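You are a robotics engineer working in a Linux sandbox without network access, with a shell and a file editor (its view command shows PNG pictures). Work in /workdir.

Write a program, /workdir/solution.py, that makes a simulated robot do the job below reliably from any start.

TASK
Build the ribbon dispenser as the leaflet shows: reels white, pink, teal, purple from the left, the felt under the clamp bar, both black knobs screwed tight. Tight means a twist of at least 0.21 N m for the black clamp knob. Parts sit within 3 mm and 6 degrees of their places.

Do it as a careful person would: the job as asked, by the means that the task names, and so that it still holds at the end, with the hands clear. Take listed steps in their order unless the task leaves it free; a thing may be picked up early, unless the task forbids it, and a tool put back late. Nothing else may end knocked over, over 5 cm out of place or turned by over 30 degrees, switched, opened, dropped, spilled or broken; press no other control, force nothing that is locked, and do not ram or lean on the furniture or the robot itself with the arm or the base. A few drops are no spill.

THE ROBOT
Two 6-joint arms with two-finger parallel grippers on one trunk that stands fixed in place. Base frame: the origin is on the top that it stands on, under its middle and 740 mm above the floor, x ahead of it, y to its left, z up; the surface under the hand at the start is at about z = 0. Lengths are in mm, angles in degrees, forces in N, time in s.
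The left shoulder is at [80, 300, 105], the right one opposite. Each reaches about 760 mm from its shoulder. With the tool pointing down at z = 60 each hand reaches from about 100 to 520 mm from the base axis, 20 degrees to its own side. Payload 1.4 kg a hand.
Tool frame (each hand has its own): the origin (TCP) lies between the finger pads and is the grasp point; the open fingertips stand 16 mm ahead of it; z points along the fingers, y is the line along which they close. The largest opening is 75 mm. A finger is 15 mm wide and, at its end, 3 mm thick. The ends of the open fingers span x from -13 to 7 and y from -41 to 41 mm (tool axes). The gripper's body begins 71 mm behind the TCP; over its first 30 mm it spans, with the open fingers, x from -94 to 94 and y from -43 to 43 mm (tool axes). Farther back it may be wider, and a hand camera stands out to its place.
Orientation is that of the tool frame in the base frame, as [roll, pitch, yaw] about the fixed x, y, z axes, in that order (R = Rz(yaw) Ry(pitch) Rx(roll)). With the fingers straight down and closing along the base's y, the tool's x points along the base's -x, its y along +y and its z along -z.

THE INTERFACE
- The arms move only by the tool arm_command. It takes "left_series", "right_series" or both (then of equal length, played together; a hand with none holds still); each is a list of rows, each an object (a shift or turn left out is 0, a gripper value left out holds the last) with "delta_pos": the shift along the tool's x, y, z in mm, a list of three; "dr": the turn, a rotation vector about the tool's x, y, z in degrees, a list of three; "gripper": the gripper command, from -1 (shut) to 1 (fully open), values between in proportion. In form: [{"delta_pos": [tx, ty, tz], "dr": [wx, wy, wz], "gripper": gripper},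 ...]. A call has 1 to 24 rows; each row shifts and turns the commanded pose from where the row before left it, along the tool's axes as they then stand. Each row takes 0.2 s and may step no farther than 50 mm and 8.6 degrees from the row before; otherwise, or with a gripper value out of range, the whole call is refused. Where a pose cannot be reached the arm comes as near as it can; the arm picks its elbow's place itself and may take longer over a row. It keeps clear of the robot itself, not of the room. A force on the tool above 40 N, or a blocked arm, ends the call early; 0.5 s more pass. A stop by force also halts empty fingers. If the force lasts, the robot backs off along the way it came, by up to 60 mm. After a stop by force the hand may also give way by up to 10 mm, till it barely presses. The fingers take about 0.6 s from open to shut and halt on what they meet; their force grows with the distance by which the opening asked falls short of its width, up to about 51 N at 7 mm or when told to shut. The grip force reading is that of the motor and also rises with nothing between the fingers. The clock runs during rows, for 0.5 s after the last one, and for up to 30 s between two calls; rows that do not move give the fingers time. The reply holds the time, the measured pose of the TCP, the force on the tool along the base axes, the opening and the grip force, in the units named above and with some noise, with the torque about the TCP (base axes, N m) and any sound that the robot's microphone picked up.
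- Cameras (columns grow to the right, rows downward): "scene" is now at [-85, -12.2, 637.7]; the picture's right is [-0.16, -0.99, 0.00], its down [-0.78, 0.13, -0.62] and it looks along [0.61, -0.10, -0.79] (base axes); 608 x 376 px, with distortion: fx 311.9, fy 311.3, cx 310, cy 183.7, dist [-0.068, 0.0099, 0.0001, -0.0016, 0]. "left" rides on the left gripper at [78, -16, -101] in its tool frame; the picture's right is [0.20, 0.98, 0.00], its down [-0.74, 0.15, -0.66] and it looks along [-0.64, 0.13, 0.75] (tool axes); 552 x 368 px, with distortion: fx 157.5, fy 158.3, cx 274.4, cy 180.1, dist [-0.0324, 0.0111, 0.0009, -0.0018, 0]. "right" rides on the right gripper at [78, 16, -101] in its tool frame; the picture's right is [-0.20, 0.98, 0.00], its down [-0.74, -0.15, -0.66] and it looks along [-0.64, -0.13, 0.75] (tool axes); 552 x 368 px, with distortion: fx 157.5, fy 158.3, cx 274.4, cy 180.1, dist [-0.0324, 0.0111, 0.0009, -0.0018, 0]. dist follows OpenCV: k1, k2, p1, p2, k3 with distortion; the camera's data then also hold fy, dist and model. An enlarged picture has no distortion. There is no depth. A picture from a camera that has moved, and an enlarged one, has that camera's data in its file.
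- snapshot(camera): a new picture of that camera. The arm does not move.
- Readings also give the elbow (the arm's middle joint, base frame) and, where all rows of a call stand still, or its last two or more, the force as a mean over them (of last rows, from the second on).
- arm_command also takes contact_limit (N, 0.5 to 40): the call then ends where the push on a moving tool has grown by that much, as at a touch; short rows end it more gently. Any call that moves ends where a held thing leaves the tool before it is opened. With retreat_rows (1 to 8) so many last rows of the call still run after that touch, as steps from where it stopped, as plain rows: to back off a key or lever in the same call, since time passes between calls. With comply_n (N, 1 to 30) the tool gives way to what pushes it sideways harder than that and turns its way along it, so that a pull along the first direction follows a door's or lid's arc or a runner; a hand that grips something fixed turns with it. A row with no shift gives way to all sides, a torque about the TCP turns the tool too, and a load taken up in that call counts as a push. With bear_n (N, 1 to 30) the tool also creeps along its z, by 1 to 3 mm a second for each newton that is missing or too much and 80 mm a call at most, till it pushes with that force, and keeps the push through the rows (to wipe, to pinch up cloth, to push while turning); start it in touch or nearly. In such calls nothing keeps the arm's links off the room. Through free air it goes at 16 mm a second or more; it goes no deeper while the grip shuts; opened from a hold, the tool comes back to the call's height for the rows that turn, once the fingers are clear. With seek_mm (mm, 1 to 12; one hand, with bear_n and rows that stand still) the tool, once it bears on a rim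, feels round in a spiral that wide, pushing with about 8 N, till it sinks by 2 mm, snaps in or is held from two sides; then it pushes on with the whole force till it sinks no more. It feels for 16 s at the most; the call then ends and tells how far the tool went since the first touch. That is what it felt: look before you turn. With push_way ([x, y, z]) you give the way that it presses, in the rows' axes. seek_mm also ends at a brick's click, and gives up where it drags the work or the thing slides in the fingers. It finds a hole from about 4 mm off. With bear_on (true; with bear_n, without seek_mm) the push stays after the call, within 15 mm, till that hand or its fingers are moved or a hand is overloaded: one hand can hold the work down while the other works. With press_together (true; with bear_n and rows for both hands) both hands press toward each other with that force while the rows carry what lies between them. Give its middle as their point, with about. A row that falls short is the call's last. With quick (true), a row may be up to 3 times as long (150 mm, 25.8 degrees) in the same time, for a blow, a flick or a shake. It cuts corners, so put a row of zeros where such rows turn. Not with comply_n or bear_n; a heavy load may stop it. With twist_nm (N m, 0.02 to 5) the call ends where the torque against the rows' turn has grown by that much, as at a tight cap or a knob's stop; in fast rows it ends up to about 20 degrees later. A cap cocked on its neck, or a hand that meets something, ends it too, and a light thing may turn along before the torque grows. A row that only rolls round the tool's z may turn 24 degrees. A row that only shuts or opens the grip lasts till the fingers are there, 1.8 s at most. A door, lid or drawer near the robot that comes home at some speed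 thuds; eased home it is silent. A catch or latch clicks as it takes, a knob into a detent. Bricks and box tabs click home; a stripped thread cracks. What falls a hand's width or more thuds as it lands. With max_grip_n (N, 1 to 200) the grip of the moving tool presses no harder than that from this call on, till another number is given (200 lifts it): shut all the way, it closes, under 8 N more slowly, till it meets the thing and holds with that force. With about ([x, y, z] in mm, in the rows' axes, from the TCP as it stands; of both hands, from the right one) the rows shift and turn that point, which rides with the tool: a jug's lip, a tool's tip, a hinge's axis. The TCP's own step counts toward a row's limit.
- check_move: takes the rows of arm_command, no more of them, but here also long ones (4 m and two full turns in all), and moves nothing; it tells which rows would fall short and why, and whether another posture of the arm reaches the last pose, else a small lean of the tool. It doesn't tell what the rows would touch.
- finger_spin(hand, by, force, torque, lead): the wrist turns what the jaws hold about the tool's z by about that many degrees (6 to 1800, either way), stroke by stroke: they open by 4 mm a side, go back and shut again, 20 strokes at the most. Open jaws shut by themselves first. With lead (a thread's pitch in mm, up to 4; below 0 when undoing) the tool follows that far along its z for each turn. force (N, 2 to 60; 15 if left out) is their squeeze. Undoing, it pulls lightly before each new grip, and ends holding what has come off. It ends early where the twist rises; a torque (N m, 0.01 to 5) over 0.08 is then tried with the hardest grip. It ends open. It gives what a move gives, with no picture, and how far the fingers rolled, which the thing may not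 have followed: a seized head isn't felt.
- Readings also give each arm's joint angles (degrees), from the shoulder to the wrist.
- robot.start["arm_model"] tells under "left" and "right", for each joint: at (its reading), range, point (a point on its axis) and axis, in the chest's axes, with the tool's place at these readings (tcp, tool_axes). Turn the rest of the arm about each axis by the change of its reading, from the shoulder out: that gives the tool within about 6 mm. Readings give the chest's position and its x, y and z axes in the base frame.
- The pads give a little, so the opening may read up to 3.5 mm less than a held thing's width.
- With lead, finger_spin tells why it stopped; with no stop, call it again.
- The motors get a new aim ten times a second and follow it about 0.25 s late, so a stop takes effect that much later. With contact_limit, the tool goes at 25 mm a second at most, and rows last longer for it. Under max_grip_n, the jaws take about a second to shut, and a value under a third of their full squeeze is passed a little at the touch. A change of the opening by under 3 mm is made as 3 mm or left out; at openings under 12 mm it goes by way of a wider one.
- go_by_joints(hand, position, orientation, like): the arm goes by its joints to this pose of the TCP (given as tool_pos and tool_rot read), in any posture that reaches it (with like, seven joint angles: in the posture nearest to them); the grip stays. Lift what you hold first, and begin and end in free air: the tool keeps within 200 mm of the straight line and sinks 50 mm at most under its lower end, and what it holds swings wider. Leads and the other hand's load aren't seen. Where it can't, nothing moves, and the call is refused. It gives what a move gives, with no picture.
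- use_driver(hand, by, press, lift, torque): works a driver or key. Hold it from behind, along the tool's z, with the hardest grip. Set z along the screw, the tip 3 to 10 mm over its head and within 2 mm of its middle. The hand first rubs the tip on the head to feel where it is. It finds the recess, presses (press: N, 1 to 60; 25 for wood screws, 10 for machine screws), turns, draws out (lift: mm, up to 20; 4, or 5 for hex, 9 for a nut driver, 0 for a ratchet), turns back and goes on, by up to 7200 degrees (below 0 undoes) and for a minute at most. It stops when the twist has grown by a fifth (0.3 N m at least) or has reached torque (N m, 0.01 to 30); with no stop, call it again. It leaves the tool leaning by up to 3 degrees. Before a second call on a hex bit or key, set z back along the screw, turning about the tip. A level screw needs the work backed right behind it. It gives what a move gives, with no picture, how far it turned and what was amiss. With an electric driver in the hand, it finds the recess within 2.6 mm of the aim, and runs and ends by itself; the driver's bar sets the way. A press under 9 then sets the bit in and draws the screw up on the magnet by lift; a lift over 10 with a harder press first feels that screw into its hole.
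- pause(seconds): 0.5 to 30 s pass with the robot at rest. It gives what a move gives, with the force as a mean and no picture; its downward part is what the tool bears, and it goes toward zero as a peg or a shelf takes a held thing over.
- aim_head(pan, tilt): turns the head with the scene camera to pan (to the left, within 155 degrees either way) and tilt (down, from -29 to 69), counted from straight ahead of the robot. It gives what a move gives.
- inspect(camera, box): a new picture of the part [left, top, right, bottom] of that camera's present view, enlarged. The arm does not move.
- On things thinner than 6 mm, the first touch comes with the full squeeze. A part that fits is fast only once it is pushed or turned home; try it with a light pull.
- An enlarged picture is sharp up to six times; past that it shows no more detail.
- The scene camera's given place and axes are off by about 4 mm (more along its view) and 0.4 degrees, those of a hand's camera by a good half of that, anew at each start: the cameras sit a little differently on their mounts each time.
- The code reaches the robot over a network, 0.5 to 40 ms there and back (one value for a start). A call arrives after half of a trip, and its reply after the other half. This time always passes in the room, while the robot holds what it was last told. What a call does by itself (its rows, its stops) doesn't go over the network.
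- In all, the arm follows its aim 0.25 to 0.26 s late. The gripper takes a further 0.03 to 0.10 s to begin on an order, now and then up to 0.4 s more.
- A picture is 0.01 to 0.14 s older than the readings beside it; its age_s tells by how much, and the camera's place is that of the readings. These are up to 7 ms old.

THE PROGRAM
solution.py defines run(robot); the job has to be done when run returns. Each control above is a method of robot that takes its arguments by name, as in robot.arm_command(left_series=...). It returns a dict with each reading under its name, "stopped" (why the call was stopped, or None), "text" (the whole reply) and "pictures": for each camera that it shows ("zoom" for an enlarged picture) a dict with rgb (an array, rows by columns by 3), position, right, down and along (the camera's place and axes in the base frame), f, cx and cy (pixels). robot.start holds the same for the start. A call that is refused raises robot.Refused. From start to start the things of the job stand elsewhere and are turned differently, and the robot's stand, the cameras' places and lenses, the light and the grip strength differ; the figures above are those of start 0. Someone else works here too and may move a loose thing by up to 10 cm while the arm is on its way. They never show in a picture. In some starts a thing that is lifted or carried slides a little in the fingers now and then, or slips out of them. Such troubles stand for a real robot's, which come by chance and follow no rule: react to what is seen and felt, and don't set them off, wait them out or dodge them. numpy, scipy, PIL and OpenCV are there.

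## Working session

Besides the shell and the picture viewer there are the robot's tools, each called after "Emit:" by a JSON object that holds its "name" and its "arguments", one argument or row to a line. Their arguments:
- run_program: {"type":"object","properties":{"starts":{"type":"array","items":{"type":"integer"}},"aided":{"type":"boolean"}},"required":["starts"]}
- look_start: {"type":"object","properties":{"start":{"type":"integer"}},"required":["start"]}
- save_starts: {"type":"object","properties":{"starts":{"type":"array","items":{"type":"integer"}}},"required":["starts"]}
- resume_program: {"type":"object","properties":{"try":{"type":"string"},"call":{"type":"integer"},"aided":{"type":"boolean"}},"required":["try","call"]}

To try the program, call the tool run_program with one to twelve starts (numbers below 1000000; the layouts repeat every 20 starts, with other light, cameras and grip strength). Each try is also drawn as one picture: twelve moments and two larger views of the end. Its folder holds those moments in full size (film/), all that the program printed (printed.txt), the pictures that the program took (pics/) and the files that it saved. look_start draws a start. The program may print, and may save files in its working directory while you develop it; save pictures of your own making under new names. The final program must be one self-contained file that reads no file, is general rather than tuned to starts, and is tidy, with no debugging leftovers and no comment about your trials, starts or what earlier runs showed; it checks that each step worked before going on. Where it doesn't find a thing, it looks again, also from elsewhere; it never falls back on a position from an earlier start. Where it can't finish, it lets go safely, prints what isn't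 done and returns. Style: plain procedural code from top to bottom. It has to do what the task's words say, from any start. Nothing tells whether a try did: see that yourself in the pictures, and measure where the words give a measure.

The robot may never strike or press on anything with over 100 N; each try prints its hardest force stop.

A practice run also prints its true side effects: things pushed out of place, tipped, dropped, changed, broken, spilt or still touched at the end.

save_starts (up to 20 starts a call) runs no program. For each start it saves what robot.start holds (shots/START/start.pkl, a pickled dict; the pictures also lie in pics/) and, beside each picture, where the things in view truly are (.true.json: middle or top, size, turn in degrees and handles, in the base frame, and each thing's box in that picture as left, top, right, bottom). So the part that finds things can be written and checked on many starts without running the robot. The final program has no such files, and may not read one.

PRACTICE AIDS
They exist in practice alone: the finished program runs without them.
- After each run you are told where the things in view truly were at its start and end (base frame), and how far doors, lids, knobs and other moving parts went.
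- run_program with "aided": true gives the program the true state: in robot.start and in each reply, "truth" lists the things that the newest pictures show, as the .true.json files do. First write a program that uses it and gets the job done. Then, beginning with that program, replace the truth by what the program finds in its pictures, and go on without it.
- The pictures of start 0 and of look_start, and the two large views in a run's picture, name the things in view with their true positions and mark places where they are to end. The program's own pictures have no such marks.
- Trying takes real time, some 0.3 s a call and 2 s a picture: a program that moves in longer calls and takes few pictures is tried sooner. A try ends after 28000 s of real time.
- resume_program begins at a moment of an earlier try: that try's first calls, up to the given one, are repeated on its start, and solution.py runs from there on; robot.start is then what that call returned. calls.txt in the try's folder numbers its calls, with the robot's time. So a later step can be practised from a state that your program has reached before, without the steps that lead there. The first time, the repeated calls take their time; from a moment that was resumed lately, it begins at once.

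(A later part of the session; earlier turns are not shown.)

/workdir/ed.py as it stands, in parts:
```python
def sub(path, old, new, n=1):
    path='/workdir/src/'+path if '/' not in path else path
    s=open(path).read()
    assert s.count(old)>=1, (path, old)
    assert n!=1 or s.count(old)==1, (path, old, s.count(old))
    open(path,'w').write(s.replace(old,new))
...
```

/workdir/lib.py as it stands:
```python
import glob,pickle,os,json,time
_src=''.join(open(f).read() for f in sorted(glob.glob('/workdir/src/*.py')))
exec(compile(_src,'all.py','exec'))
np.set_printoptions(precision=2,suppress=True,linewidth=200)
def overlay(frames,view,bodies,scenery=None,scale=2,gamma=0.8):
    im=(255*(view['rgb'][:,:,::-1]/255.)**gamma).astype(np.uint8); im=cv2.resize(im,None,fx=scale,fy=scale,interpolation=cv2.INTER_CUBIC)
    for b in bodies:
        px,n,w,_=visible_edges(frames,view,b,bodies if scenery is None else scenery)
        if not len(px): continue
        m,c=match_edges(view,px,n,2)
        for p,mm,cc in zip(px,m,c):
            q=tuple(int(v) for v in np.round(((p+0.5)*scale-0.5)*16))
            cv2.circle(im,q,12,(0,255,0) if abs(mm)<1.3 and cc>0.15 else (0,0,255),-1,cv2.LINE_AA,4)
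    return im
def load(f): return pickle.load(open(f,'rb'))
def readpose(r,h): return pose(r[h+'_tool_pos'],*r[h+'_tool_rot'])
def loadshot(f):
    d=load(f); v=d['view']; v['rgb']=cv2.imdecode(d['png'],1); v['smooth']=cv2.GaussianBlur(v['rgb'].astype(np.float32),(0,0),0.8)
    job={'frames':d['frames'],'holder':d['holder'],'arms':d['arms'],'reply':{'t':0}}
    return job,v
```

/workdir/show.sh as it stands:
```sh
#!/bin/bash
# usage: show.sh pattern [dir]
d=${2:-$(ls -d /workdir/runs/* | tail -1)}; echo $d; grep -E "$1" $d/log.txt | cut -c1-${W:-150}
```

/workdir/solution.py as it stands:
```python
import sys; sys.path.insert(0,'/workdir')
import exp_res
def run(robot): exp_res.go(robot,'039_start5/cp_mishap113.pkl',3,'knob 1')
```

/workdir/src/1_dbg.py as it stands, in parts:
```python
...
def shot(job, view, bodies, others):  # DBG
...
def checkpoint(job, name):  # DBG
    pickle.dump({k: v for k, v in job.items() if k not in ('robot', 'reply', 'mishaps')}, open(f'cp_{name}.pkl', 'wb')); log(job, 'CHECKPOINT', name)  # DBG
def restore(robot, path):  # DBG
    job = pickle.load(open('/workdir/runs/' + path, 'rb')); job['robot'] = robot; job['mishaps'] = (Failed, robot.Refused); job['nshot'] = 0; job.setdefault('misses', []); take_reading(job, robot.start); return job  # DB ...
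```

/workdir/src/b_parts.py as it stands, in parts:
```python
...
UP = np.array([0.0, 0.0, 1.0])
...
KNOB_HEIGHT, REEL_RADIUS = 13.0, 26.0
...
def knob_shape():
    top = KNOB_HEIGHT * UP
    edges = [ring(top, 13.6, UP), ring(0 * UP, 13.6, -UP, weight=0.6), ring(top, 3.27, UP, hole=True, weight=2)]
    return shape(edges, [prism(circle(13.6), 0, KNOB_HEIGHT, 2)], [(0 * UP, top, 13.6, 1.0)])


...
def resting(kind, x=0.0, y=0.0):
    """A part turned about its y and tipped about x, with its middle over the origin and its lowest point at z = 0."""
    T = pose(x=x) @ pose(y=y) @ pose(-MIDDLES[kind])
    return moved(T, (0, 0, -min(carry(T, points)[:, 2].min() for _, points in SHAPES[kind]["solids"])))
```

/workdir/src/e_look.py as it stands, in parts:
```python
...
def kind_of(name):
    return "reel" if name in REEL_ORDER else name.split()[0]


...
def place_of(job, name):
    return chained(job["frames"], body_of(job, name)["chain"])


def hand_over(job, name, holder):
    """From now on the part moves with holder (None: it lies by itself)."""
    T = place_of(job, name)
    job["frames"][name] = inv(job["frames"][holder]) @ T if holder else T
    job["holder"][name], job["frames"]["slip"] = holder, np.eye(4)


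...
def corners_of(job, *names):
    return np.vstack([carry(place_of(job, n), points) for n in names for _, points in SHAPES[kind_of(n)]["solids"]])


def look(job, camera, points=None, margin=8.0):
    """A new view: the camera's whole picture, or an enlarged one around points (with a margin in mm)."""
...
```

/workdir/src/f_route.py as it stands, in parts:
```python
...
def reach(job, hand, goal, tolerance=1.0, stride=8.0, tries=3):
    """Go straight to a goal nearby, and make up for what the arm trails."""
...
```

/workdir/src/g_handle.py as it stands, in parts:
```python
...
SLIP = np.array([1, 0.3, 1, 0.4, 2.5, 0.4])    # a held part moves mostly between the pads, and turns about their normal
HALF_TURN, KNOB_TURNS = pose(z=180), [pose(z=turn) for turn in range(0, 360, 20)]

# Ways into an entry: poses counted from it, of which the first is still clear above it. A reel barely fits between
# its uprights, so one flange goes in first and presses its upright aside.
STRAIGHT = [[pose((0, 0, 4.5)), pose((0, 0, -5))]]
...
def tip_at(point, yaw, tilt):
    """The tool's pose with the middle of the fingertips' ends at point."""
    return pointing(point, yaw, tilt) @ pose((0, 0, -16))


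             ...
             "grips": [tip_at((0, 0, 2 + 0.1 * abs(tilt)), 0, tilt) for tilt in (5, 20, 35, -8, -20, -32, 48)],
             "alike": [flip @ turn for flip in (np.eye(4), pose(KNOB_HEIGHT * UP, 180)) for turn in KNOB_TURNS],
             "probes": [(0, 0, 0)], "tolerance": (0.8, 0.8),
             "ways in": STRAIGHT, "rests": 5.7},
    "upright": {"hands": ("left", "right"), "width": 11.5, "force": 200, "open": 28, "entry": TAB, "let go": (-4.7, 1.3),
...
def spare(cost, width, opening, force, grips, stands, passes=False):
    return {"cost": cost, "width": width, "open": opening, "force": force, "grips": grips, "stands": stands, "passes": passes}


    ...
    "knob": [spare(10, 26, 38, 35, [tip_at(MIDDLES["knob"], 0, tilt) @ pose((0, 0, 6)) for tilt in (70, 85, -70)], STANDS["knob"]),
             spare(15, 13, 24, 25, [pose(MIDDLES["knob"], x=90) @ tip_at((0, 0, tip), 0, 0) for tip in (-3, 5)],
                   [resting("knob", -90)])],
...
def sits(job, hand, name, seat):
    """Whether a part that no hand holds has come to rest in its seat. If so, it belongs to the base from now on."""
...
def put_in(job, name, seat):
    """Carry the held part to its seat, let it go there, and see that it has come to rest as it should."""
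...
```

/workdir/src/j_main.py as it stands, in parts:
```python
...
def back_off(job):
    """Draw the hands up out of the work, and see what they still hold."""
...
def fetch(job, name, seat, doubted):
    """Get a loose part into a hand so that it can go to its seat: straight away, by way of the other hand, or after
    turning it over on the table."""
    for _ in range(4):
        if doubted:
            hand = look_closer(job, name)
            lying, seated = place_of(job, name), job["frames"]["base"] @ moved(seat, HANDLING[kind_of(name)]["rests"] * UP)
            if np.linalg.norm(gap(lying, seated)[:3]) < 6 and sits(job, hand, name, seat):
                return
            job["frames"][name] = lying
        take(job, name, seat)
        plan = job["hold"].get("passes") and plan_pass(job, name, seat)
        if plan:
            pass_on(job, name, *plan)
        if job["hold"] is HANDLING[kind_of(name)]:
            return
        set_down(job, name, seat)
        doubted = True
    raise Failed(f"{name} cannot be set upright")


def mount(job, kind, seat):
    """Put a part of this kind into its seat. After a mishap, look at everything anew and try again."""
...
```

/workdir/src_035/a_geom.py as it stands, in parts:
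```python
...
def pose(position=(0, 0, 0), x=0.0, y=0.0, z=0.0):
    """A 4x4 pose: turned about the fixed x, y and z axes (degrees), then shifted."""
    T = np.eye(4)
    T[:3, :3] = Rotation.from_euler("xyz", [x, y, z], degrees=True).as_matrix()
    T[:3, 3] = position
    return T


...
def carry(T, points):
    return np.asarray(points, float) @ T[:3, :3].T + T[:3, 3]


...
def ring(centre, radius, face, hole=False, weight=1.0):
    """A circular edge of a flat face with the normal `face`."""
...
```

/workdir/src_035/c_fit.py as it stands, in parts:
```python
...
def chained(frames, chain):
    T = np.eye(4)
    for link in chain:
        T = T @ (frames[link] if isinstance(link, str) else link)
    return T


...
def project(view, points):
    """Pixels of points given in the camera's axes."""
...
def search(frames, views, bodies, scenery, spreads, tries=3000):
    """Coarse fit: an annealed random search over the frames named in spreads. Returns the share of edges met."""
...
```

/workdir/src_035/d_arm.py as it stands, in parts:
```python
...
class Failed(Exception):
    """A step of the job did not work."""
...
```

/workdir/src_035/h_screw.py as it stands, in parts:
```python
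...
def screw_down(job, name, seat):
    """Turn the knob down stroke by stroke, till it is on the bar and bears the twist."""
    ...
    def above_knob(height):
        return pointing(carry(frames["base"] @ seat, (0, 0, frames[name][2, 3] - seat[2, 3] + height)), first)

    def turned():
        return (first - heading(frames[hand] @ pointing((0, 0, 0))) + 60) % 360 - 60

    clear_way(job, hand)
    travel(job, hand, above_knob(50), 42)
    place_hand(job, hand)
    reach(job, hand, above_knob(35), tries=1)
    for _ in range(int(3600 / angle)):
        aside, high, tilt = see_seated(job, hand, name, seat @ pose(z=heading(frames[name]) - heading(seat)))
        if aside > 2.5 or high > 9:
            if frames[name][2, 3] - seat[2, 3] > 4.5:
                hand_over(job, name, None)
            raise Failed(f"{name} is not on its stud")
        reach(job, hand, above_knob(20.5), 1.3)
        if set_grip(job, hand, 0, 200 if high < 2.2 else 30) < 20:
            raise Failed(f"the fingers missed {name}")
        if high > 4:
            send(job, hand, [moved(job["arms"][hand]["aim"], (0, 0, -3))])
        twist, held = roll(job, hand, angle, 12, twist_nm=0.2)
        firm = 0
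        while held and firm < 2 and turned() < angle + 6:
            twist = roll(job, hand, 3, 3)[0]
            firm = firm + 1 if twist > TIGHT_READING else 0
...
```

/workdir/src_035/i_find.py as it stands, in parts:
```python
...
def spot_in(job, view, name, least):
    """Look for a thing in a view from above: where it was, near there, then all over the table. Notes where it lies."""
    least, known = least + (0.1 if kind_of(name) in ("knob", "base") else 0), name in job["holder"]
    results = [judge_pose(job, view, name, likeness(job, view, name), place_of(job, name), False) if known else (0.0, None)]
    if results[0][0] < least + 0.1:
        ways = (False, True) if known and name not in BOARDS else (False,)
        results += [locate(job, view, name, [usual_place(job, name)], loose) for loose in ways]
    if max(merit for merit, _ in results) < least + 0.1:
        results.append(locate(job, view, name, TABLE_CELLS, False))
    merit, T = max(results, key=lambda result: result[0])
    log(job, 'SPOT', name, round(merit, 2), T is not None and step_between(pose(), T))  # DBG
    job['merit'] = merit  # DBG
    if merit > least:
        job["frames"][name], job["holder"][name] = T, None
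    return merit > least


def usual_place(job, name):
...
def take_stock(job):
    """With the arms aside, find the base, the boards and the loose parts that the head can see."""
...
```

```bash
cd /workdir && grep -H "FINAL knob" runs/036*/log.txt runs/039*/log.txt runs/041*/log.txt | cut -c6-120; tail -2 runs/041_start5/calls.txt; cat > exp_res.py <<'EOF'
import lib
from lib import *
def go(robot,cp,step,name,screw=False):
    job=restore(robot,cp)
    back_off(job); take_stock(job); kind,seat=STEPS[step]
    try:
        fetch(job,name,seat,True)
        if job['holder'][name] in SIDE: put_in(job,name,seat)
        checkpoint(job,'in')
        if screw: screw_down(job,name,seat)
        print('OK')
    except job['mishaps'] as e:
        log(job,'MISHAP',e); print('mishap',e)
        for c in ('scene','left','right'): shot(job,look(job,c),[],[])
        checkpoint(job,'mishap')
def mnt(robot,cp,step):
    job=restore(robot,cp); kind,seat=STEPS[step]
    back_off(job); take_stock(job)
    try: print('OK',mount(job,kind,seat))
    except job['mishaps'] as e: print('failed',e)
EOF
printf "import sys; sys.path.insert(0,'/workdir')\nimport exp_res\ndef run(robot): exp_res.go(robot,'039_start5/cp_mishap113.pkl',3,'knob 1',True)\n" > solution.py
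```

```text
036_start0/log.txt: 273.7 FINAL knob 2 [-0.17 -0.28  5.48 -0.06 -0.1   0.  ] 0.93
036_start0/log.txt: 346.1 FINAL knob 1 [-0.05  0.13  5.87 -0.29 -0.05  0.  ] 0.91
036_start1/log.txt: 161.7 FINAL knob 1 [ 0.01 -0.08  5.75 -0.05 -0.07 -0.  ] 0.83
036_start1/log.txt: 222.0 FINAL knob 2 [ 0.02 -0.04  5.93 -0.13  0.   -0.  ] 0.95
036_start2/log.txt: 228.6 FINAL knob 1 [-0.14 -0.24  5.79 -0.09  0.05 -0.  ] 0.9
036_start2/log.txt: 258.6 FINAL knob 2 [-0.14  0.04  6.03 -0.07 -0.12  0.  ] 0.88
036_start3/log.txt: 249.3 FINAL knob 2 [-0.22 -0.23  5.87  0.12 -0.04  0.  ] 0.9
039_start2/log.txt: 199.4 FINAL knob 1 [-0.97  0.14  0.34  0.3  -0.27 -0.  ] 0.86
039_start2/log.txt: 229.6 FINAL knob 2 [-0.26 -0.04  5.71  0.01 -0.13  0.  ] 0.84
039_start3/log.txt: 268.3 FINAL knob 1 [-0.11 -0.13  5.92  0.04 -0.11 -0.  ] 0.94
039_start3/log.txt: 299.5 FINAL knob 2 [-0.1   0.15  6.04 -0.08 -0.08  0.  ] 0.93
039_start4/log.txt: 189.6 FINAL knob 1 [-0.02 -0.14  5.81  0.11 -0.1   0.  ] 0.89
039_start4/log.txt: 256.4 FINAL knob 2 [ 0.09  0.23  5.98  0.09 -0.06  0.  ] 0.88
039_start5/log.txt: 319.6 FINAL knob 2 [-0.22 -0.15  5.72  0.03 -0.03 -0.  ] 0.87
041_start5/log.txt: 455.6 FINAL knob 1 [-0.31  0.56  0.83 -0.33 -0.17 -0.  ] 0.85
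393 455.6 s arm_command
394 455.6 s inspect
```

Emit:
{"name": "resume_program", "arguments": {
  "try": "039_start5",
  "call": 288
}}

```text
start 5: the program ran to its end; ended at 669 s after 241 calls; force stops 0; side effects: none; picture: runs/042_start5/film.png
truly, at the start (base frame, mm): wooden upright middle [402.0, 329.0, 47.0], turned -92.0 degrees; wooden upright middle [400.0, 283.0, 47.0], turned -92.0 degrees; wooden upright middle [399.0, 237.0, 47.0], turned -92.0 degrees; wooden upright middle [398.0, 191.0, 47.0], turned -92.0 degrees; wooden upright middle [397.0, 145.0, 47.0], turned -92.0 degrees; white lace reel middle [374.0, -329.0, 34.0], turned 0.0 degrees; pink ribbon reel middle [274.0, -418.0, 34.0], turned 0.0 degrees; teal ribbon reel middle [374.0, -419.0, 34.0], turned 0.0 degrees; purple ribbon reel middle [274.0, -328.0, 34.0], turned 0.0 degrees; green felt strip middle [254.0, 241.0, 19.0], turned -92.0 degrees; silver clamp bar middle [309.0, 239.0, 20.0], turned -92.0 degrees; black clamp knob middle [265.0, -276.0, 15.0], turned -62.0 degrees; black clamp knob middle [390.0, -214.0, 11.0], turned -178.0 degrees; board of uprights middle [344.0, 238.0, 8.0], turned -92.0 degrees; board of reels middle [324.0, -348.0, 7.0], turned -90.0 degrees; small pink lace top middle [602.0, 277.0, 31.0], its own corners (two of the hem, then the upper outer ends) [[618.0, 350.0, 10.0], [666.0, 185.0, 2.0], [597.0, 252.0, 1.0], [583.0, 273.0, 1.0]], the middle of its top edge [662.0, 247.0, 2.0], 15% lying open
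truly, at the end (base frame, mm): wooden upright middle [402.0, 329.0, 47.0], turned -92.0 degrees; wooden upright middle [400.0, 283.0, 47.0], turned -92.0 degrees; wooden upright middle [399.0, 237.0, 47.0], turned -92.0 degrees; wooden upright middle [398.0, 191.0, 47.0], turned -92.0 degrees; wooden upright middle [397.0, 145.0, 47.0], turned -92.0 degrees; white lace reel middle [374.0, -329.0, 34.0], turned 0.0 degrees; pink ribbon reel middle [274.0, -418.0, 34.0], turned 0.0 degrees; teal ribbon reel middle [374.0, -419.0, 34.0], turned 0.0 degrees; purple ribbon reel middle [274.0, -328.0, 34.0], turned 0.0 degrees; green felt strip middle [261.0, -60.0, 27.0], turned -90.0 degrees; silver clamp bar middle [259.0, -59.0, 33.0], turned -90.0 degrees; black clamp knob middle [259.0, -164.0, 44.0], turned 60.0 degrees; black clamp knob middle [260.0, 44.0, 49.0], turned 64.0 degrees; dispenser base middle [314.0, -60.0, 25.0], turned -90.0 degrees; board of reels middle [324.0, -348.0, 7.0], turned -90.0 degrees; dispenser leaflet middle [585.0, -60.0, 133.0], turned -90.0 degrees
mishap knob 1 does not get tight
```

```bash
cd /workdir && grep -E -B3 "GRIP knob 1|FINAL knob 1" runs/042_start5/log.txt | grep -E "shot|GRIP|FINAL" | head -12; grep -E -B3 "GRIP knob 1" runs/039_start5/log.txt | grep -E "shot|GRIP|FINAL" | head -3; grep roll runs/042_start5/log.txt | head -4 | cut -c1-120
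```

```text
 370.0 GRIP knob 1 [ 0.76  0.68 -0.24 -0.48  0.09  0.28]
 408.8    shot 16
 408.8 GRIP knob 1 [ 0.    0.74  0.89  0.14  0.7  -0.74]
 440.9    shot 25
 440.9 GRIP knob 1 [-0.32 -0.88  1.33  0.14  0.17 -0.13]
 457.9    shot 35
 457.9 FINAL knob 1 [-0.84 -0.15  0.48 -0.06 -0.42 -0.  ] 0.81
 465.9    shot 37
 465.9 FINAL knob 1 [-0.75 -0.25 -0.16 -0.04 -0.44 -0.  ] 0.86
 477.2    shot 38
 477.2 FINAL knob 1 [-0.69 -0.1  -0.21 -0.11 -0.28 -0.  ] 0.87
 487.4    shot 39
 329.0    shot 109
 329.0 GRIP knob 1 [ 0.35  0.42 -0.78  0.59  0.3   0.13]
 369.4 GRIP knob 1 [ 0.04 -0.13 -1.31  0.21  0.27  0.12]
 473.4 roll 180 [0.0, -0.01, 0.08] [-0.9, -1.8, 2.1] 26.8 
 477.2 roll -179 [0.04, 0.06, -0.1] [2.8, 2.4, 1.6] 41.6 
 483.6 roll 180 [-0.04, -0.05, 0.08] [1.3, 0.8, 2.4] 26.8 
 487.4 roll -180 [-0.07, 0.0, -0.06] [4.0, 2.0, 0.7] 41.6 
```

```bash
cd /workdir && python3 - <<'EOF'
from lib import *
ims=[]
for f,n in (('039_start5/o/109','knob 1'),('042_start5/o/025','knob 1'),('042_start5/o/016','knob 1'),('042_start5/o/037','knob 1')):
    job,v=loadshot('runs/'+f+'.pkl')
    c=project(v,carry(inv(chained(job['frames'],v['chain'])),corners_of(job,n))); lo,hi=c.min(0)-15,c.max(0)+15
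    im=v['rgb'][max(0,int(lo[1])):int(hi[1]),max(0,int(lo[0])):int(hi[0]),::-1]; im=(255*(im/255.)**0.55).astype(np.uint8)
    ims.append(cv2.resize(im,(400,400),interpolation=cv2.INTER_CUBIC))
cv2.imwrite('/tmp/m.png',np.hstack(ims))
EOF
```

```text
(no output)
```

View /tmp/m.png

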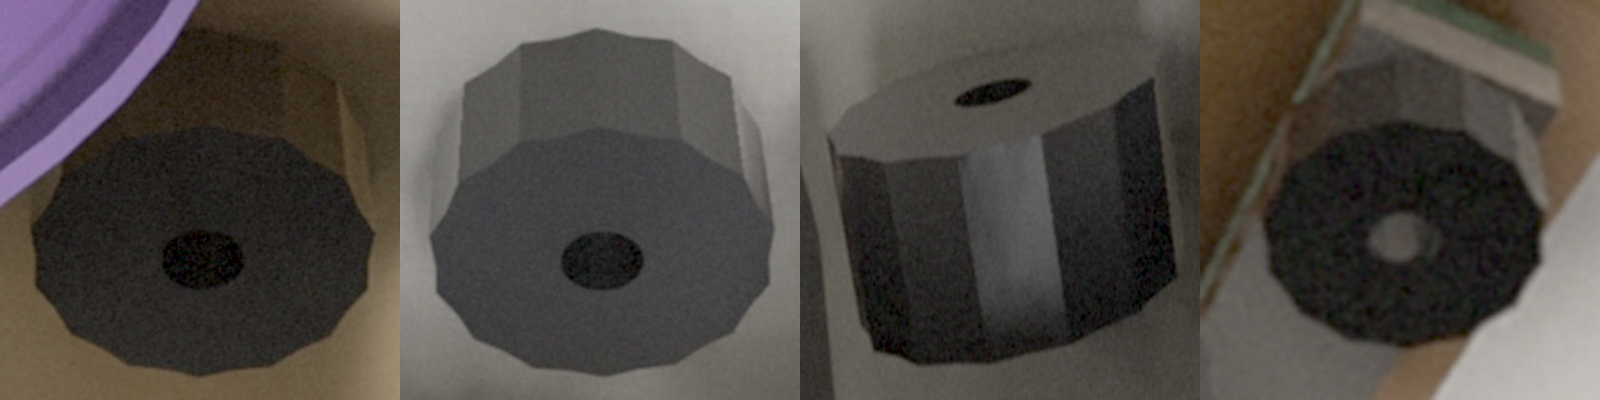

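```bash
cd /workdir && python3 - <<'EOF'
import glob,re
for d in sorted(glob.glob('runs/035*')+glob.glob('runs/034*')):
    out=[];cur=[];on=False;ang=0
    for l in open(d+'/log.txt'):
        w=l.split()
        if len(w)<2: continue
        if w[1]=='STROKES': on=True;cur=[];ang=w[-1]
        if on and w[1]=='FINAL': cur.append(float(re.search(r'\[(.*)\]',l).group(1).split()[2]))
        if w[1]=='TIGHT': on=False; print(d[5:],ang,' '.join(f'{c:.1f}' for c in cur))
EOF
```

```text
035_start70 180) 5.9 5.5 5.2 4.8 4.3 3.8 3.3 2.9 2.5 2.0 1.6 1.0 0.5 0.5
035_start70 180) 5.9 5.5 5.2 4.6 4.1 3.7 3.2 2.7 2.4 1.9 1.5 1.0 0.3 0.6
035_start71 180) 6.0 5.8 5.2 4.8 4.1 3.5 2.9 2.5 2.0 1.5 1.2 0.8 0.2 -0.1
035_start71 180) 6.0 5.4 5.0 4.7 4.2 3.9 3.5 2.9 2.5 2.2 1.6 1.3 0.6 1.1
035_start74 180) 5.5 5.3 4.9 4.6 4.1 3.5 2.9 2.2 1.6 1.1 0.7 0.2 -0.2 0.2
035_start74 180) 5.8 5.6 5.3 5.0 4.5 4.1 3.6 3.2 2.7 2.3 1.8 1.2 0.8 0.4
035_start77 180) 6.0 5.4 5.0 4.5 4.1 3.8 3.4 2.8 2.2 1.9 1.5 1.1 0.5 0.1
035_start77 180) 5.9 5.3 5.1 4.7 4.3 3.9 3.5 3.0 2.7 2.2 1.7 1.2 0.5 0.3
035_start78 180) 6.2 5.9 5.5 5.1 4.6 4.1 3.5 2.9 2.4 1.8 1.3 0.8 0.3 0.3
035_start78 180) 6.1 5.7 5.4 5.0 4.6 4.0 3.7 3.1 2.7 2.3 1.7 1.3 0.9 0.9
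035_start79 180) 6.0 5.7 5.4 4.8 4.3 3.9 3.4 2.9 2.4 1.8 1.3 0.9 0.4 0.4
035_start79 180) 6.0 5.9 5.6 5.2 4.8 4.4 3.9 3.5 3.0 2.4 2.0 1.4 0.9 1.1
```

```bash
cd /workdir && python3 - <<'EOF'
from ed import *
f='g_handle.py'
sub(f,'''HALF_TURN, KNOB_TURNS = pose(z=180), [pose(z=turn) for turn in range(0, 360, 20)]
''','''HALF_TURN, KNOB_TURNS = pose(z=180), [pose(z=turn) for turn in range(0, 360, 20)]
KNOB_FLIP = pose(KNOB_HEIGHT * UP, 180)
''')
sub(f,'''             "alike": [flip @ turn for flip in (np.eye(4), pose(KNOB_HEIGHT * UP, 180)) for turn in KNOB_TURNS],
             "probes": [(0, 0, 0)], "tolerance": (0.8, 0.8),
             "ways in": STRAIGHT, "rests": 5.7},''','''             "alike": KNOB_TURNS, "probes": [(0, 0, 0)], "tolerance": (0.8, 0.8), "ways in": STRAIGHT, "rests": 5.7},''')
sub(f,'''             spare(15, 13, 24, 25,''','''             spare(12, 26, 40, 35, [KNOB_FLIP @ tip_at((0, 0, 6.5), 0, tilt) for tilt in (48, -32, 40)],
                   [resting("knob", 102) @ turn for turn in KNOB_TURNS]),
             spare(15, 13, 24, 25,''')
sub('b_parts.py','''    edges = [ring(top, 13.6, UP), ring(0 * UP, 13.6, -UP, weight=0.6), ring(top, 3.27, UP, hole=True, weight=2)]
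''','''    edges = [ring(top, 13.6, UP), ring(0 * UP, 13.6, -UP, weight=0.6)]
    edges += [ring(centre, 3.27, face, hole=True, weight=2) for centre, face in ((top, UP), (0 * UP, -UP))]
''')
f='h_screw.py'
sub(f,'''    reach(job, hand, above_knob(35), tries=1)
''','''    reach(job, hand, above_knob(35), tries=1)
    turns_on_bar = 0
''')
sub(f,'''        reach(job, hand, above_knob(20.5), 1.3)
''','''        if turns_on_bar >= 4:
            hand_over(job, name, None)
            frames[name] = frames[name] @ KNOB_FLIP
            raise Failed(f"{name} spins freely on the bar and has to be turned over")
        turns_on_bar += (high < 1.5) * angle / 360
        reach(job, hand, above_knob(20.5), 1.3)
''')
f='i_find.py'
sub(f,'''    if merit > least:
        job["frames"][name], job["holder"][name] = T, None
''','''    if merit > least:
        if known and kind_of(name) == "knob" and T[:3, 2] @ place_of(job, name)[:3, 2] < 0:
            T = T @ KNOB_FLIP    # its faces look alike, so it is taken to have tipped as little as possible
        job["frames"][name], job["holder"][name] = T, None
''')
f='j_main.py'
sub(f,'''            if np.linalg.norm(gap(lying, seated)[:3]) < 6 and sits(''','''            if np.linalg.norm(gap(lying, seated)[:3]) < 6 and lying[2, 2] > -0.5 and sits(''')
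EOF
grep -n "sits(" src/j_main.py; grep -n "CHECKPOINT" runs/042_start5/log.txt; grep -E " 457\.9" runs/042_start5/calls.txt
```

```text
43:            if np.linalg.norm(gap(lying, seated)[:3]) < 6 and lying[2, 2] > -0.5 and sits(job, hand, name, seat):
305: 457.9 CHECKPOINT in
483: 668.8 CHECKPOINT mishap
395 457.9 s arm_command
```

```bash
cd /workdir && printf "import sys; sys.path.insert(0,'/workdir')\nimport exp_res\ndef run(robot): exp_res.mnt(robot,'042_start5/cp_in.pkl',3)\n" > solution.py; sed -n 394,398p runs/042_start5/calls.txt
```

```text
394 456.6 s arm_command
395 457.9 s arm_command
396 458.0 s inspect
397 463.7 s arm_command
398 464.5 s arm_command
```

Emit:
{"name": "resume_program", "arguments": {
  "try": "042_start5",
  "call": 395
}}

```text
start 5: the program ran to its end; ended at 878 s after 284 calls; force stops 0; side effects: none; picture: runs/043_start5/film.png
truly, at the start (base frame, mm): wooden upright middle [402.0, 329.0, 47.0], turned -92.0 degrees; wooden upright middle [400.0, 283.0, 47.0], turned -92.0 degrees; wooden upright middle [399.0, 237.0, 47.0], turned -92.0 degrees; wooden upright middle [398.0, 191.0, 47.0], turned -92.0 degrees; wooden upright middle [397.0, 145.0, 47.0], turned -92.0 degrees; white lace reel middle [374.0, -329.0, 34.0], turned 0.0 degrees; pink ribbon reel middle [274.0, -418.0, 34.0], turned 0.0 degrees; teal ribbon reel middle [374.0, -419.0, 34.0], turned 0.0 degrees; purple ribbon reel middle [274.0, -328.0, 34.0], turned 0.0 degrees; green felt strip middle [254.0, 241.0, 19.0], turned -92.0 degrees; silver clamp bar middle [309.0, 239.0, 20.0], turned -92.0 degrees; black clamp knob middle [265.0, -276.0, 15.0], turned -62.0 degrees; black clamp knob middle [390.0, -214.0, 11.0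], turned -178.0 degrees; board of uprights middle [344.0, 238.0, 8.0], turned -92.0 degrees; board of reels middle [324.0, -348.0, 7.0], turned -90.0 degrees; small pink lace top middle [602.0, 277.0, 31.0], its own corners (two of the hem, then the upper outer ends) [[618.0, 350.0, 10.0], [666.0, 185.0, 2.0], [597.0, 252.0, 1.0], [583.0, 273.0, 1.0]], the middle of its top edge [662.0, 247.0, 2.0], 15% lying open
truly, at the end (base frame, mm): wooden upright middle [402.0, 329.0, 47.0], turned -92.0 degrees; wooden upright middle [400.0, 283.0, 47.0], turned -92.0 degrees; wooden upright middle [399.0, 237.0, 47.0], turned -92.0 degrees; wooden upright middle [398.0, 191.0, 47.0], turned -92.0 degrees; wooden upright middle [397.0, 145.0, 47.0], turned -92.0 degrees; white lace reel middle [374.0, -329.0, 34.0], turned 0.0 degrees; pink ribbon reel middle [274.0, -418.0, 34.0], turned 0.0 degrees; teal ribbon reel middle [374.0, -419.0, 34.0], turned 0.0 degrees; purple ribbon reel middle [274.0, -328.0, 34.0], turned 0.0 degrees; green felt strip middle [260.0, -60.0, 26.0], turned -90.0 degrees; silver clamp bar middle [260.0, -59.0, 33.0], turned -90.0 degrees; black clamp knob middle [260.0, -164.0, 43.0], turned -48.0 degrees; black clamp knob middle [260.0, 44.0, 49.0], turned 63.0 degrees; dispenser base middle [314.0, -60.0, 25.0], turned -90.0 degrees; board of reels middle [324.0, -348.0, 7.0], turned -90.0 degrees; dispenser leaflet middle [585.0, -60.0, 133.0], turned -90.0 degrees
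Trying again: knob 1 spins freely on the bar and has to be turned over
OK knob 1
```

```bash
cd /workdir && W=170 ./show.sh "MISHAP|REST|GRIP|HELD|SPOT knob 1|TIGHT|FINAL" | awk '!/FINAL/ || (++n%4==1)'
```

```text
/workdir/runs/043_start5
 478.2 FINAL knob 1 [-0.77 -0.21 -0.32 -0.09 -0.48 -0.  ] 0.67
 521.8 FINAL knob 1 [-0.35  0.18  0.   -0.32 -0.38 -0.  ] 0.91
 563.0 FINAL knob 1 [-0.83  0.07 -1.13  0.24  0.05 -0.  ] 0.89
 563.0 MISHAP knob 1 spins freely on the bar and has to be turned over
 572.0 SPOT knob 1 0.72 [ 262.19 -164.25   36.37    0.98   -0.26    0.19]
 584.7 SPOT knob 1 0.75 [ 263.78 -163.16   33.76    0.32    0.87    0.19]
 597.8 GRIP knob 1 [-0.14 -0.38  0.65  0.19  0.43  0.29]
 600.9 HELD knob 1 [ 0.93 -0.29 -0.35 -0.4   0.67 -0.12]
 600.9 REST knob 1 -10.9 [ 352.23 -567.57   16.01  -51.     88.33   -0.  ] z [ 0.64 -0.06 -0.76] [-61.  16. 126.  13.  57.  82.]
 649.2 SPOT knob 1 0.72 [ 355.45 -566.76   13.37   41.2    89.49  106.73]
 665.8 GRIP knob 1 [ 1.64  1.26  1.05 -0.32  0.29 -0.07]
 668.3 HELD knob 1 [-0.29  0.13  2.25  0.15 -0.05  0.19]
 668.3 REST knob 1 -1.7 [ 354.51 -566.26    7.8   -17.5    30.31   -0.  ] z [ 0.64 -0.18 -0.75] [-46.   8. 129.   5.  70. -50.]
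 688.3 SPOT knob 1 0.88 [ 358.06 -567.64   -0.01    0.      0.      0.  ]
 702.4 GRIP knob 1 [-0.87 -0.98 -2.03 -0.01 -0.08 -0.21]
 705.1 HELD knob 1 [-0.07  0.19  0.25  0.05  0.2  -0.13]
 751.4 FINAL knob 1 [-0.01 -0.23  4.52 -0.51  0.08 -0.  ] 0.99
 798.5 FINAL knob 1 [-0.15 -0.13  2.51 -0.64  0.32 -0.  ] 0.9
 840.6 FINAL knob 1 [-0.16 -0.3   0.8  -1.23  0.43  0.01] 0.86
 877.8 TIGHT knob 1 0.62
```

```bash
cd /workdir && rm -rf src_043 && cp -r src src_043 && printf "import sys; sys.path.insert(0,'/workdir')\nfrom exp_drop import *\n" > solution.py
```

```text
(no output)
```

Emit:
{"name": "run_program", "arguments": {
  "starts": [6,8,9,10,11,12]
}}

```text
start 6: the program ran to its end; ended at 1175 s after 988 calls; force stops 1, the hardest at 41 N; side effects: none; picture: runs/044_start6/film.png
truly, at the start (base frame, mm): wooden upright middle [389.0, 329.0, 47.0], turned -96.0 degrees; wooden upright middle [384.0, 284.0, 47.0], turned -96.0 degrees; wooden upright middle [380.0, 238.0, 47.0], turned -96.0 degrees; wooden upright middle [375.0, 192.0, 47.0], turned -96.0 degrees; wooden upright middle [370.0, 146.0, 47.0], turned -96.0 degrees; white lace reel middle [373.0, -309.0, 34.0], turned 0.0 degrees; pink ribbon reel middle [274.0, -399.0, 34.0], turned 0.0 degrees; teal ribbon reel middle [374.0, -399.0, 34.0], turned 0.0 degrees; purple ribbon reel middle [273.0, -309.0, 34.0], turned 0.0 degrees; green felt strip middle [235.0, 253.0, 19.0], turned -96.0 degrees; silver clamp bar middle [290.0, 247.0, 20.0], turned -96.0 degrees; black clamp knob middle [213.0, -254.0, 11.0], turned 29.0 degrees; black clamp knob middle [363.0, -239.0, 15.0], turned -90.0 degrees; board of uprights middle [325.0, 243.0, 8.0], turned -96.0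 degrees; board of reels middle [323.0, -329.0, 7.0], turned -90.0 degrees; small pink lace top middle [602.0, 277.0, 31.0], its own corners (two of the hem, then the upper outer ends) [[618.0, 350.0, 10.0], [666.0, 185.0, 2.0], [597.0, 252.0, 1.0], [583.0, 273.0, 1.0]], the middle of its top edge [662.0, 247.0, 2.0], 15% lying open
truly, at the end (base frame, mm): wooden upright middle [344.0, 27.0, 51.0], turned -90.0 degrees; wooden upright middle [344.0, -16.0, 51.0], turned -90.0 degrees; wooden upright middle [344.0, -60.0, 51.0], turned -90.0 degrees; wooden upright middle [344.0, -103.0, 51.0], turned -90.0 degrees; wooden upright middle [344.0, -146.0, 51.0], turned -90.0 degrees; white lace reel middle [343.0, 5.0, 71.0], turned 0.0 degrees; pink ribbon reel middle [343.0, -38.0, 71.0], turned 0.0 degrees; teal ribbon reel middle [343.0, -82.0, 71.0], turned 0.0 degrees; purple ribbon reel middle [344.0, -125.0, 72.0], turned 0.0 degrees; green felt strip middle [260.0, -61.0, 27.0], turned -90.0 degrees; silver clamp bar middle [260.0, -61.0, 33.0], turned -90.0 degrees; black clamp knob middle [260.0, -164.0, 49.0], turned -55.0 degrees; black clamp knob middle [260.0, 44.0, 49.0], turned -90.0 degrees; board of reels middle [326.0, -330.0, 7.0], turned -90.0 degrees; board of uprights middle [325.0, 243.0, 8.0], turned -96.0 degrees
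Trying again: the left arm was stopped on its way
Trying again: the right arm was stopped on its way
Trying again: the base is not where it was
Trying again: the base is not where it was
Trying again: upright 1 does not go in
Trying again: the base is not where it was
Trying again: the left arm was stopped on its way
Trying again: the right arm was stopped on its way
done 13

start 8: the program ran to its end; ended at 972 s after 854 calls; force stops 0; side effects: none; picture: runs/044_start8/film.png
truly, at the start (base frame, mm): wooden upright middle [380.0, 327.0, 47.0], turned -88.0 degrees; wooden upright middle [381.0, 281.0, 47.0], turned -88.0 degrees; wooden upright middle [383.0, 235.0, 47.0], turned -88.0 degrees; wooden upright middle [384.0, 189.0, 47.0], turned -88.0 degrees; wooden upright middle [385.0, 143.0, 47.0], turned -88.0 degrees; white lace reel middle [375.0, -325.0, 34.0], turned 0.0 degrees; pink ribbon reel middle [275.0, -415.0, 34.0], turned 0.0 degrees; teal ribbon reel middle [375.0, -415.0, 34.0], turned 0.0 degrees; purple ribbon reel middle [275.0, -325.0, 34.0], turned 0.0 degrees; green felt strip middle [238.0, 231.0, 19.0], turned -88.0 degrees; silver clamp bar middle [293.0, 232.0, 20.0], turned -88.0 degrees; black clamp knob middle [272.0, -243.0, 15.0], turned -79.0 degrees; black clamp knob middle [410.0, -228.0, 15.0], turned -106.0 degrees; board of uprights middle [328.0, 233.0, 8.0], turned -88.0 degrees; board of reels middle [325.0, -345.0, 7.0], turned -90.0 degrees; small pink lace top middle [602.0, 277.0, 31.0], its own corners (two of the hem, then the upper outer ends) [[618.0, 350.0, 10.0], [666.0, 185.0, 2.0], [597.0, 252.0, 1.0], [583.0, 273.0, 1.0]], the middle of its top edge [662.0, 247.0,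 2.0], 15% lying open
truly, at the end (base frame, mm): wooden upright middle [344.0, 26.0, 51.0], turned -90.0 degrees; wooden upright middle [344.0, -60.0, 51.0], turned -90.0 degrees; wooden upright middle [344.0, -103.0, 51.0], turned -90.0 degrees; wooden upright middle [344.0, -16.0, 51.0], turned -90.0 degrees; wooden upright middle [344.0, -146.0, 51.0], turned -90.0 degrees; white lace reel middle [344.0, 5.0, 71.0], turned 0.0 degrees; pink ribbon reel middle [344.0, -38.0, 72.0], turned -179.0 degrees; teal ribbon reel middle [343.0, -82.0, 72.0], turned 0.0 degrees; purple ribbon reel middle [344.0, -125.0, 72.0], turned 1.0 degrees; green felt strip middle [260.0, -59.0, 27.0], turned -90.0 degrees; silver clamp bar middle [260.0, -61.0, 33.0], turned -90.0 degrees; black clamp knob middle [260.0, 44.0, 44.0], turned -134.0 degrees; black clamp knob middle [260.0, -164.0, 49.0], turned -108.0 degrees; board of reels middle [325.0, -345.0, 7.0], turned -90.0 degrees; board of uprights middle [328.0, 234.0, 8.0], turned -88.0 degrees
Trying again: the left arm was stopped on its way
Trying again: the right arm was stopped on its way
Trying again: the left arm was stopped on its way
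Trying again: the left hand met something
Trying again: the left hand met something
Trying again: the left hand met something
Trying again: the left hand met something
Trying again: the left hand met something
Trying again: the left hand met something
Trying again: the left hand met something
Trying again: the right arm was stopped on its way
done 13

start 9: the program ran to its end; ended at 815 s after 690 calls; force stops 0; side effects: none; picture: runs/044_start9/film.png
truly, at the start (base frame, mm): wooden upright middle [400.0, 272.0, 47.0], turned -88.0 degrees; wooden upright middle [401.0, 226.0, 47.0], turned -88.0 degrees; wooden upright middle [402.0, 180.0, 47.0], turned -88.0 degrees; wooden upright middle [403.0, 134.0, 47.0], turned -88.0 degrees; wooden upright middle [405.0, 88.0, 47.0], turned -88.0 degrees; white lace reel middle [379.0, -375.0, 34.0], turned -1.0 degrees; pink ribbon reel middle [278.0, -463.0, 34.0], turned -1.0 degrees; teal ribbon reel middle [378.0, -465.0, 34.0], turned -1.0 degrees; purple ribbon reel middle [279.0, -373.0, 34.0], turned -1.0 degrees; green felt strip middle [257.0, 176.0, 19.0], turned -88.0 degrees; silver clamp bar middle [312.0, 178.0, 20.0], turned -88.0 degrees; black clamp knob middle [290.0, -303.0, 15.0], turned -91.0 degrees; black clamp knob middle [431.0, -269.0, 13.0], turned 172.0 degrees; board of uprights middle [347.0, 179.0, 8.0], turned -88.0 degrees; board of reels middle [329.0, -394.0, 7.0], turned -91.0 degrees; small pink lace top middle [602.0, 227.0, 31.0], its own corners (two of the hem, then the upper outer ends) [[618.0, 300.0, 10.0], [666.0, 135.0, 2.0], [597.0, 202.0, 1.0], [583.0, 223.0, 1.0]], the middle of its top edge [662.0, 197.0, 2.0], 15% lying open
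truly, at the end (base frame, mm): wooden upright middle [344.0, -24.0, 51.0], turned -90.0 degrees; wooden upright middle [344.0, -66.0, 51.0], turned -90.0 degrees; wooden upright middle [344.0, -110.0, 51.0], turned -90.0 degrees; wooden upright middle [343.0, -153.0, 51.0], turned -90.0 degrees; wooden upright middle [343.0, -196.0, 51.0], turned -90.0 degrees; white lace reel middle [344.0, -45.0, 72.0], turned -180.0 degrees; pink ribbon reel middle [344.0, -88.0, 71.0], turned 180.0 degrees; teal ribbon reel middle [343.0, -131.0, 71.0], turned 0.0 degrees; purple ribbon reel middle [343.0, -175.0, 72.0], turned 1.0 degrees; green felt strip middle [260.0, -110.0, 27.0], turned -90.0 degrees; silver clamp bar middle [260.0, -110.0, 33.0], turned -90.0 degrees; black clamp knob middle [260.0, -6.0, 49.0], turned -91.0 degrees; black clamp knob middle [260.0, -214.0, 49.0], turned 91.0 degrees; board of reels middle [329.0, -394.0, 7.0], turned -91.0 degrees; board of uprights middle [347.0, 179.0, 8.0], turned -88.0 degrees; dispenser base middle [314.0, -110.0, 25.0], turned -90.0 degrees
Trying again: the left arm was stopped on its way
Trying again: felt is not in the hand as it should be
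Trying again: the right arm was stopped on its way
Trying again: the left arm was stopped on its way
Trying again: the right arm was stopped on its way
done 13

start 10: the program ran to its end; ended at 1070 s after 1063 calls; force stops 0; side effects: none; picture: runs/044_start10/film.png
truly, at the start (base frame, mm): wooden upright middle [403.0, 213.0, 47.0], turned -94.0 degrees; wooden upright middle [400.0, 167.0, 47.0], turned -94.0 degrees; wooden upright middle [396.0, 121.0, 47.0], turned -94.0 degrees; wooden upright middle [393.0, 75.0, 47.0], turned -94.0 degrees; wooden upright middle [389.0, 29.0, 47.0], turned -94.0 degrees; white lace reel middle [383.0, -429.0, 34.0], turned -4.0 degrees; pink ribbon reel middle [277.0, -512.0, 34.0], turned -4.0 degrees; teal ribbon reel middle [377.0, -519.0, 34.0], turned -4.0 degrees; purple ribbon reel middle [283.0, -422.0, 34.0], turned -4.0 degrees; green felt strip middle [252.0, 132.0, 19.0], turned -94.0 degrees; silver clamp bar middle [306.0, 128.0, 20.0], turned -94.0 degrees; black clamp knob middle [149.0, -349.0, 7.0], turned 105.0 degrees; black clamp knob middle [384.0, -370.0, 15.0], turned -134.0 degrees; board of reels middle [332.0, -446.0, 7.0], turned -94.0 degrees; board of uprights middle [341.0, 125.0, 8.0], turned -94.0 degrees; purple sock middle [596.0, 307.0, 19.0], its own corners (two of the hem, then the upper outer ends) [[542.0, 277.0, 3.0], [648.0, 326.0, 1.0], [614.0, 342.0, 2.0], [601.0, 343.0, 7.0]], the middle of its top edge [616.0, 320.0, 51.0], 38% lying open
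truly, at the end (base frame, mm): wooden upright middle [344.0, -73.0, 51.0], turned -90.0 degrees; wooden upright middle [344.0, -116.0, 51.0], turned -90.0 degrees; wooden upright middle [344.0, -203.0, 51.0], turned -90.0 degrees; wooden upright middle [344.0, -160.0, 51.0], turned -90.0 degrees; wooden upright middle [344.0, -247.0, 51.0], turned -90.0 degrees; white lace reel middle [344.0, -95.0, 71.0], turned 0.0 degrees; pink ribbon reel middle [344.0, -138.0, 71.0], turned 0.0 degrees; teal ribbon reel middle [344.0, -182.0, 71.0], turned -180.0 degrees; purple ribbon reel middle [344.0, -224.0, 72.0], turned 0.0 degrees; green felt strip middle [260.0, -161.0, 27.0], turned -90.0 degrees; silver clamp bar middle [260.0, -160.0, 33.0], turned -90.0 degrees; black clamp knob middle [149.0, -349.0, 7.0], turned 105.0 degrees; black clamp knob middle [260.0, -56.0, 49.0], turned 160.0 degrees; board of reels middle [332.0, -446.0, 7.0], turned -94.0 degrees; dispenser base middle [315.0, -160.0, 25.0], turned -90.0 degrees; board of uprights middle [341.0, 125.0, 8.0], turned -94.0 degrees
Trying again: the left arm was stopped on its way
Trying again: no way to take hold of knob 2
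Trying again: no way to take hold of knob 2
Trying again: no way to take hold of knob 2
Trying again: no way to take hold of knob 2
Trying again: no way to take hold of knob 2
Trying again: no way to take hold of knob 2
Trying again: knob 2 is not where it was
Trying again: knob 2 is not where it was
FAILED knob 2 could not be put in
Trying again: the right arm was stopped on its way
Trying again: the left arm was stopped on its way
Trying again: the left arm was stopped on its way
Trying again: the right arm was stopped on its way
Trying again: white is not where it was
done 12

start 11: the program ran to its end; ended at 821 s after 733 calls; force stops 0; side effects: none; picture: runs/044_start11/film.png
truly, at the start (base frame, mm): wooden upright middle [383.0, 322.0, 47.0], turned -90.0 degrees; wooden upright middle [383.0, 276.0, 47.0], turned -90.0 degrees; wooden upright middle [383.0, 230.0, 47.0], turned -90.0 degrees; wooden upright middle [382.0, 184.0, 47.0], turned -90.0 degrees; wooden upright middle [382.0, 138.0, 47.0], turned -90.0 degrees; white lace reel middle [384.0, -323.0, 34.0], turned -1.0 degrees; pink ribbon reel middle [282.0, -411.0, 34.0], turned -1.0 degrees; teal ribbon reel middle [382.0, -413.0, 34.0], turned -1.0 degrees; purple ribbon reel middle [284.0, -321.0, 34.0], turned -1.0 degrees; green felt strip middle [238.0, 230.0, 19.0], turned -90.0 degrees; silver clamp bar middle [293.0, 230.0, 20.0], turned -90.0 degrees; black clamp knob middle [269.0, -237.0, 15.0], turned -145.0 degrees; black clamp knob middle [422.0, -221.0, 15.0], turned -135.0 degrees; board of reels middle [334.0, -342.0, 7.0], turned -91.0 degrees; board of uprights middle [328.0, 230.0, 8.0], turned -90.0 degrees; small pink lace top middle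 [602.0, 277.0, 31.0], its own corners (two of the hem, then the upper outer ends) [[618.0, 350.0, 10.0], [666.0, 185.0, 2.0], [597.0, 252.0, 1.0], [583.0, 273.0, 1.0]], the middle of its top edge [662.0, 247.0, 2.0], 15% lying open
truly, at the end (base frame, mm): wooden upright middle [344.0, 26.0, 51.0], turned -90.0 degrees; wooden upright middle [344.0, -16.0, 51.0], turned -90.0 degrees; wooden upright middle [344.0, -60.0, 51.0], turned -90.0 degrees; wooden upright middle [344.0, -103.0, 51.0], turned -90.0 degrees; wooden upright middle [344.0, -146.0, 51.0], turned -90.0 degrees; white lace reel middle [344.0, 5.0, 71.0], turned 0.0 degrees; pink ribbon reel middle [344.0, -38.0, 71.0], turned 180.0 degrees; teal ribbon reel middle [344.0, -81.0, 72.0], turned 0.0 degrees; purple ribbon reel middle [344.0, -125.0, 72.0], turned 2.0 degrees; green felt strip middle [260.0, -59.0, 27.0], turned -90.0 degrees; silver clamp bar middle [259.0, -60.0, 33.0], turned -90.0 degrees; black clamp knob middle [260.0, 44.0, 49.0], turned 135.0 degrees; black clamp knob middle [260.0, -164.0, 49.0], turned -134.0 degrees; board of reels middle [334.0, -342.0, 7.0], turned -91.0 degrees; board of uprights middle [327.0, 230.0, 8.0], turned -90.0 degrees
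Trying again: the left arm was stopped on its way
Trying again: the right arm was stopped on its way
Trying again: the left arm was stopped on its way
Trying again: the left hand met something
Trying again: the right arm was stopped on its way
done 13

start 12: the program ran to its end; ended at 759 s after 650 calls; force stops 0; side effects: none; picture: runs/044_start12/film.png
truly, at the start (base frame, mm): wooden upright middle [394.0, 378.0, 47.0], turned -91.0 degrees; wooden upright middle [393.0, 332.0, 47.0], turned -91.0 degrees; wooden upright middle [392.0, 286.0, 47.0], turned -91.0 degrees; wooden upright middle [390.0, 240.0, 47.0], turned -91.0 degrees; wooden upright middle [389.0, 194.0, 47.0], turned -91.0 degrees; white lace reel middle [375.0, -275.0, 34.0], turned 0.0 degrees; pink ribbon reel middle [275.0, -365.0, 34.0], turned 0.0 degrees; teal ribbon reel middle [375.0, -365.0, 34.0], turned 0.0 degrees; purple ribbon reel middle [275.0, -275.0, 34.0], turned 0.0 degrees; green felt strip middle [247.0, 290.0, 19.0], turned -91.0 degrees; silver clamp bar middle [302.0, 288.0, 20.0], turned -91.0 degrees; black clamp knob middle [182.0, -233.0, 7.0], turned -85.0 degrees; black clamp knob middle [357.0, -164.0, 12.0], turned 170.0 degrees; board of uprights middle [337.0, 287.0, 8.0], turned -91.0 degrees; board of reels middle [325.0, -295.0, 7.0], turned -90.0 degrees; small pink lace top middle [602.0, 327.0, 31.0], its own corners (two of the hem, then the upper outer ends) [[618.0, 400.0, 10.0], [666.0, 235.0, 2.0], [597.0, 302.0, 1.0], [583.0, 323.0, 1.0]], the middle of its top edge [662.0, 297.0, 2.0], 15% lying open
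truly, at the end (base frame, mm): wooden upright middle [344.0, 77.0, 51.0], turned 90.0 degrees; wooden upright middle [344.0, 34.0, 51.0], turned -90.0 degrees; wooden upright middle [344.0, -9.0, 51.0], turned -90.0 degrees; wooden upright middle [344.0, -53.0, 51.0], turned -90.0 degrees; wooden upright middle [344.0, -97.0, 51.0], turned -90.0 degrees; white lace reel middle [344.0, 55.0, 71.0], turned -180.0 degrees; pink ribbon reel middle [344.0, 12.0, 71.0], turned -1.0 degrees; teal ribbon reel middle [343.0, -31.0, 72.0], turned 134.0 degrees; purple ribbon reel middle [344.0, -75.0, 71.0], turned -180.0 degrees; green felt strip middle [260.0, -10.0, 27.0], turned -90.0 degrees; silver clamp bar middle [259.0, -10.0, 33.0], turned -90.0 degrees; black clamp knob middle [260.0, -114.0, 49.0], turned -85.0 degrees; black clamp knob middle [260.0, 94.0, 44.0], turned 72.0 degrees; board of reels middle [325.0, -295.0, 7.0], turned -90.0 degrees; board of uprights middle [337.0, 287.0, 8.0], turned -91.0 degrees
Trying again: the left arm was stopped on its way
Trying again: the right arm was stopped on its way
Trying again: the left arm was stopped on its way
Trying again: the right arm was stopped on its way
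done 13
```

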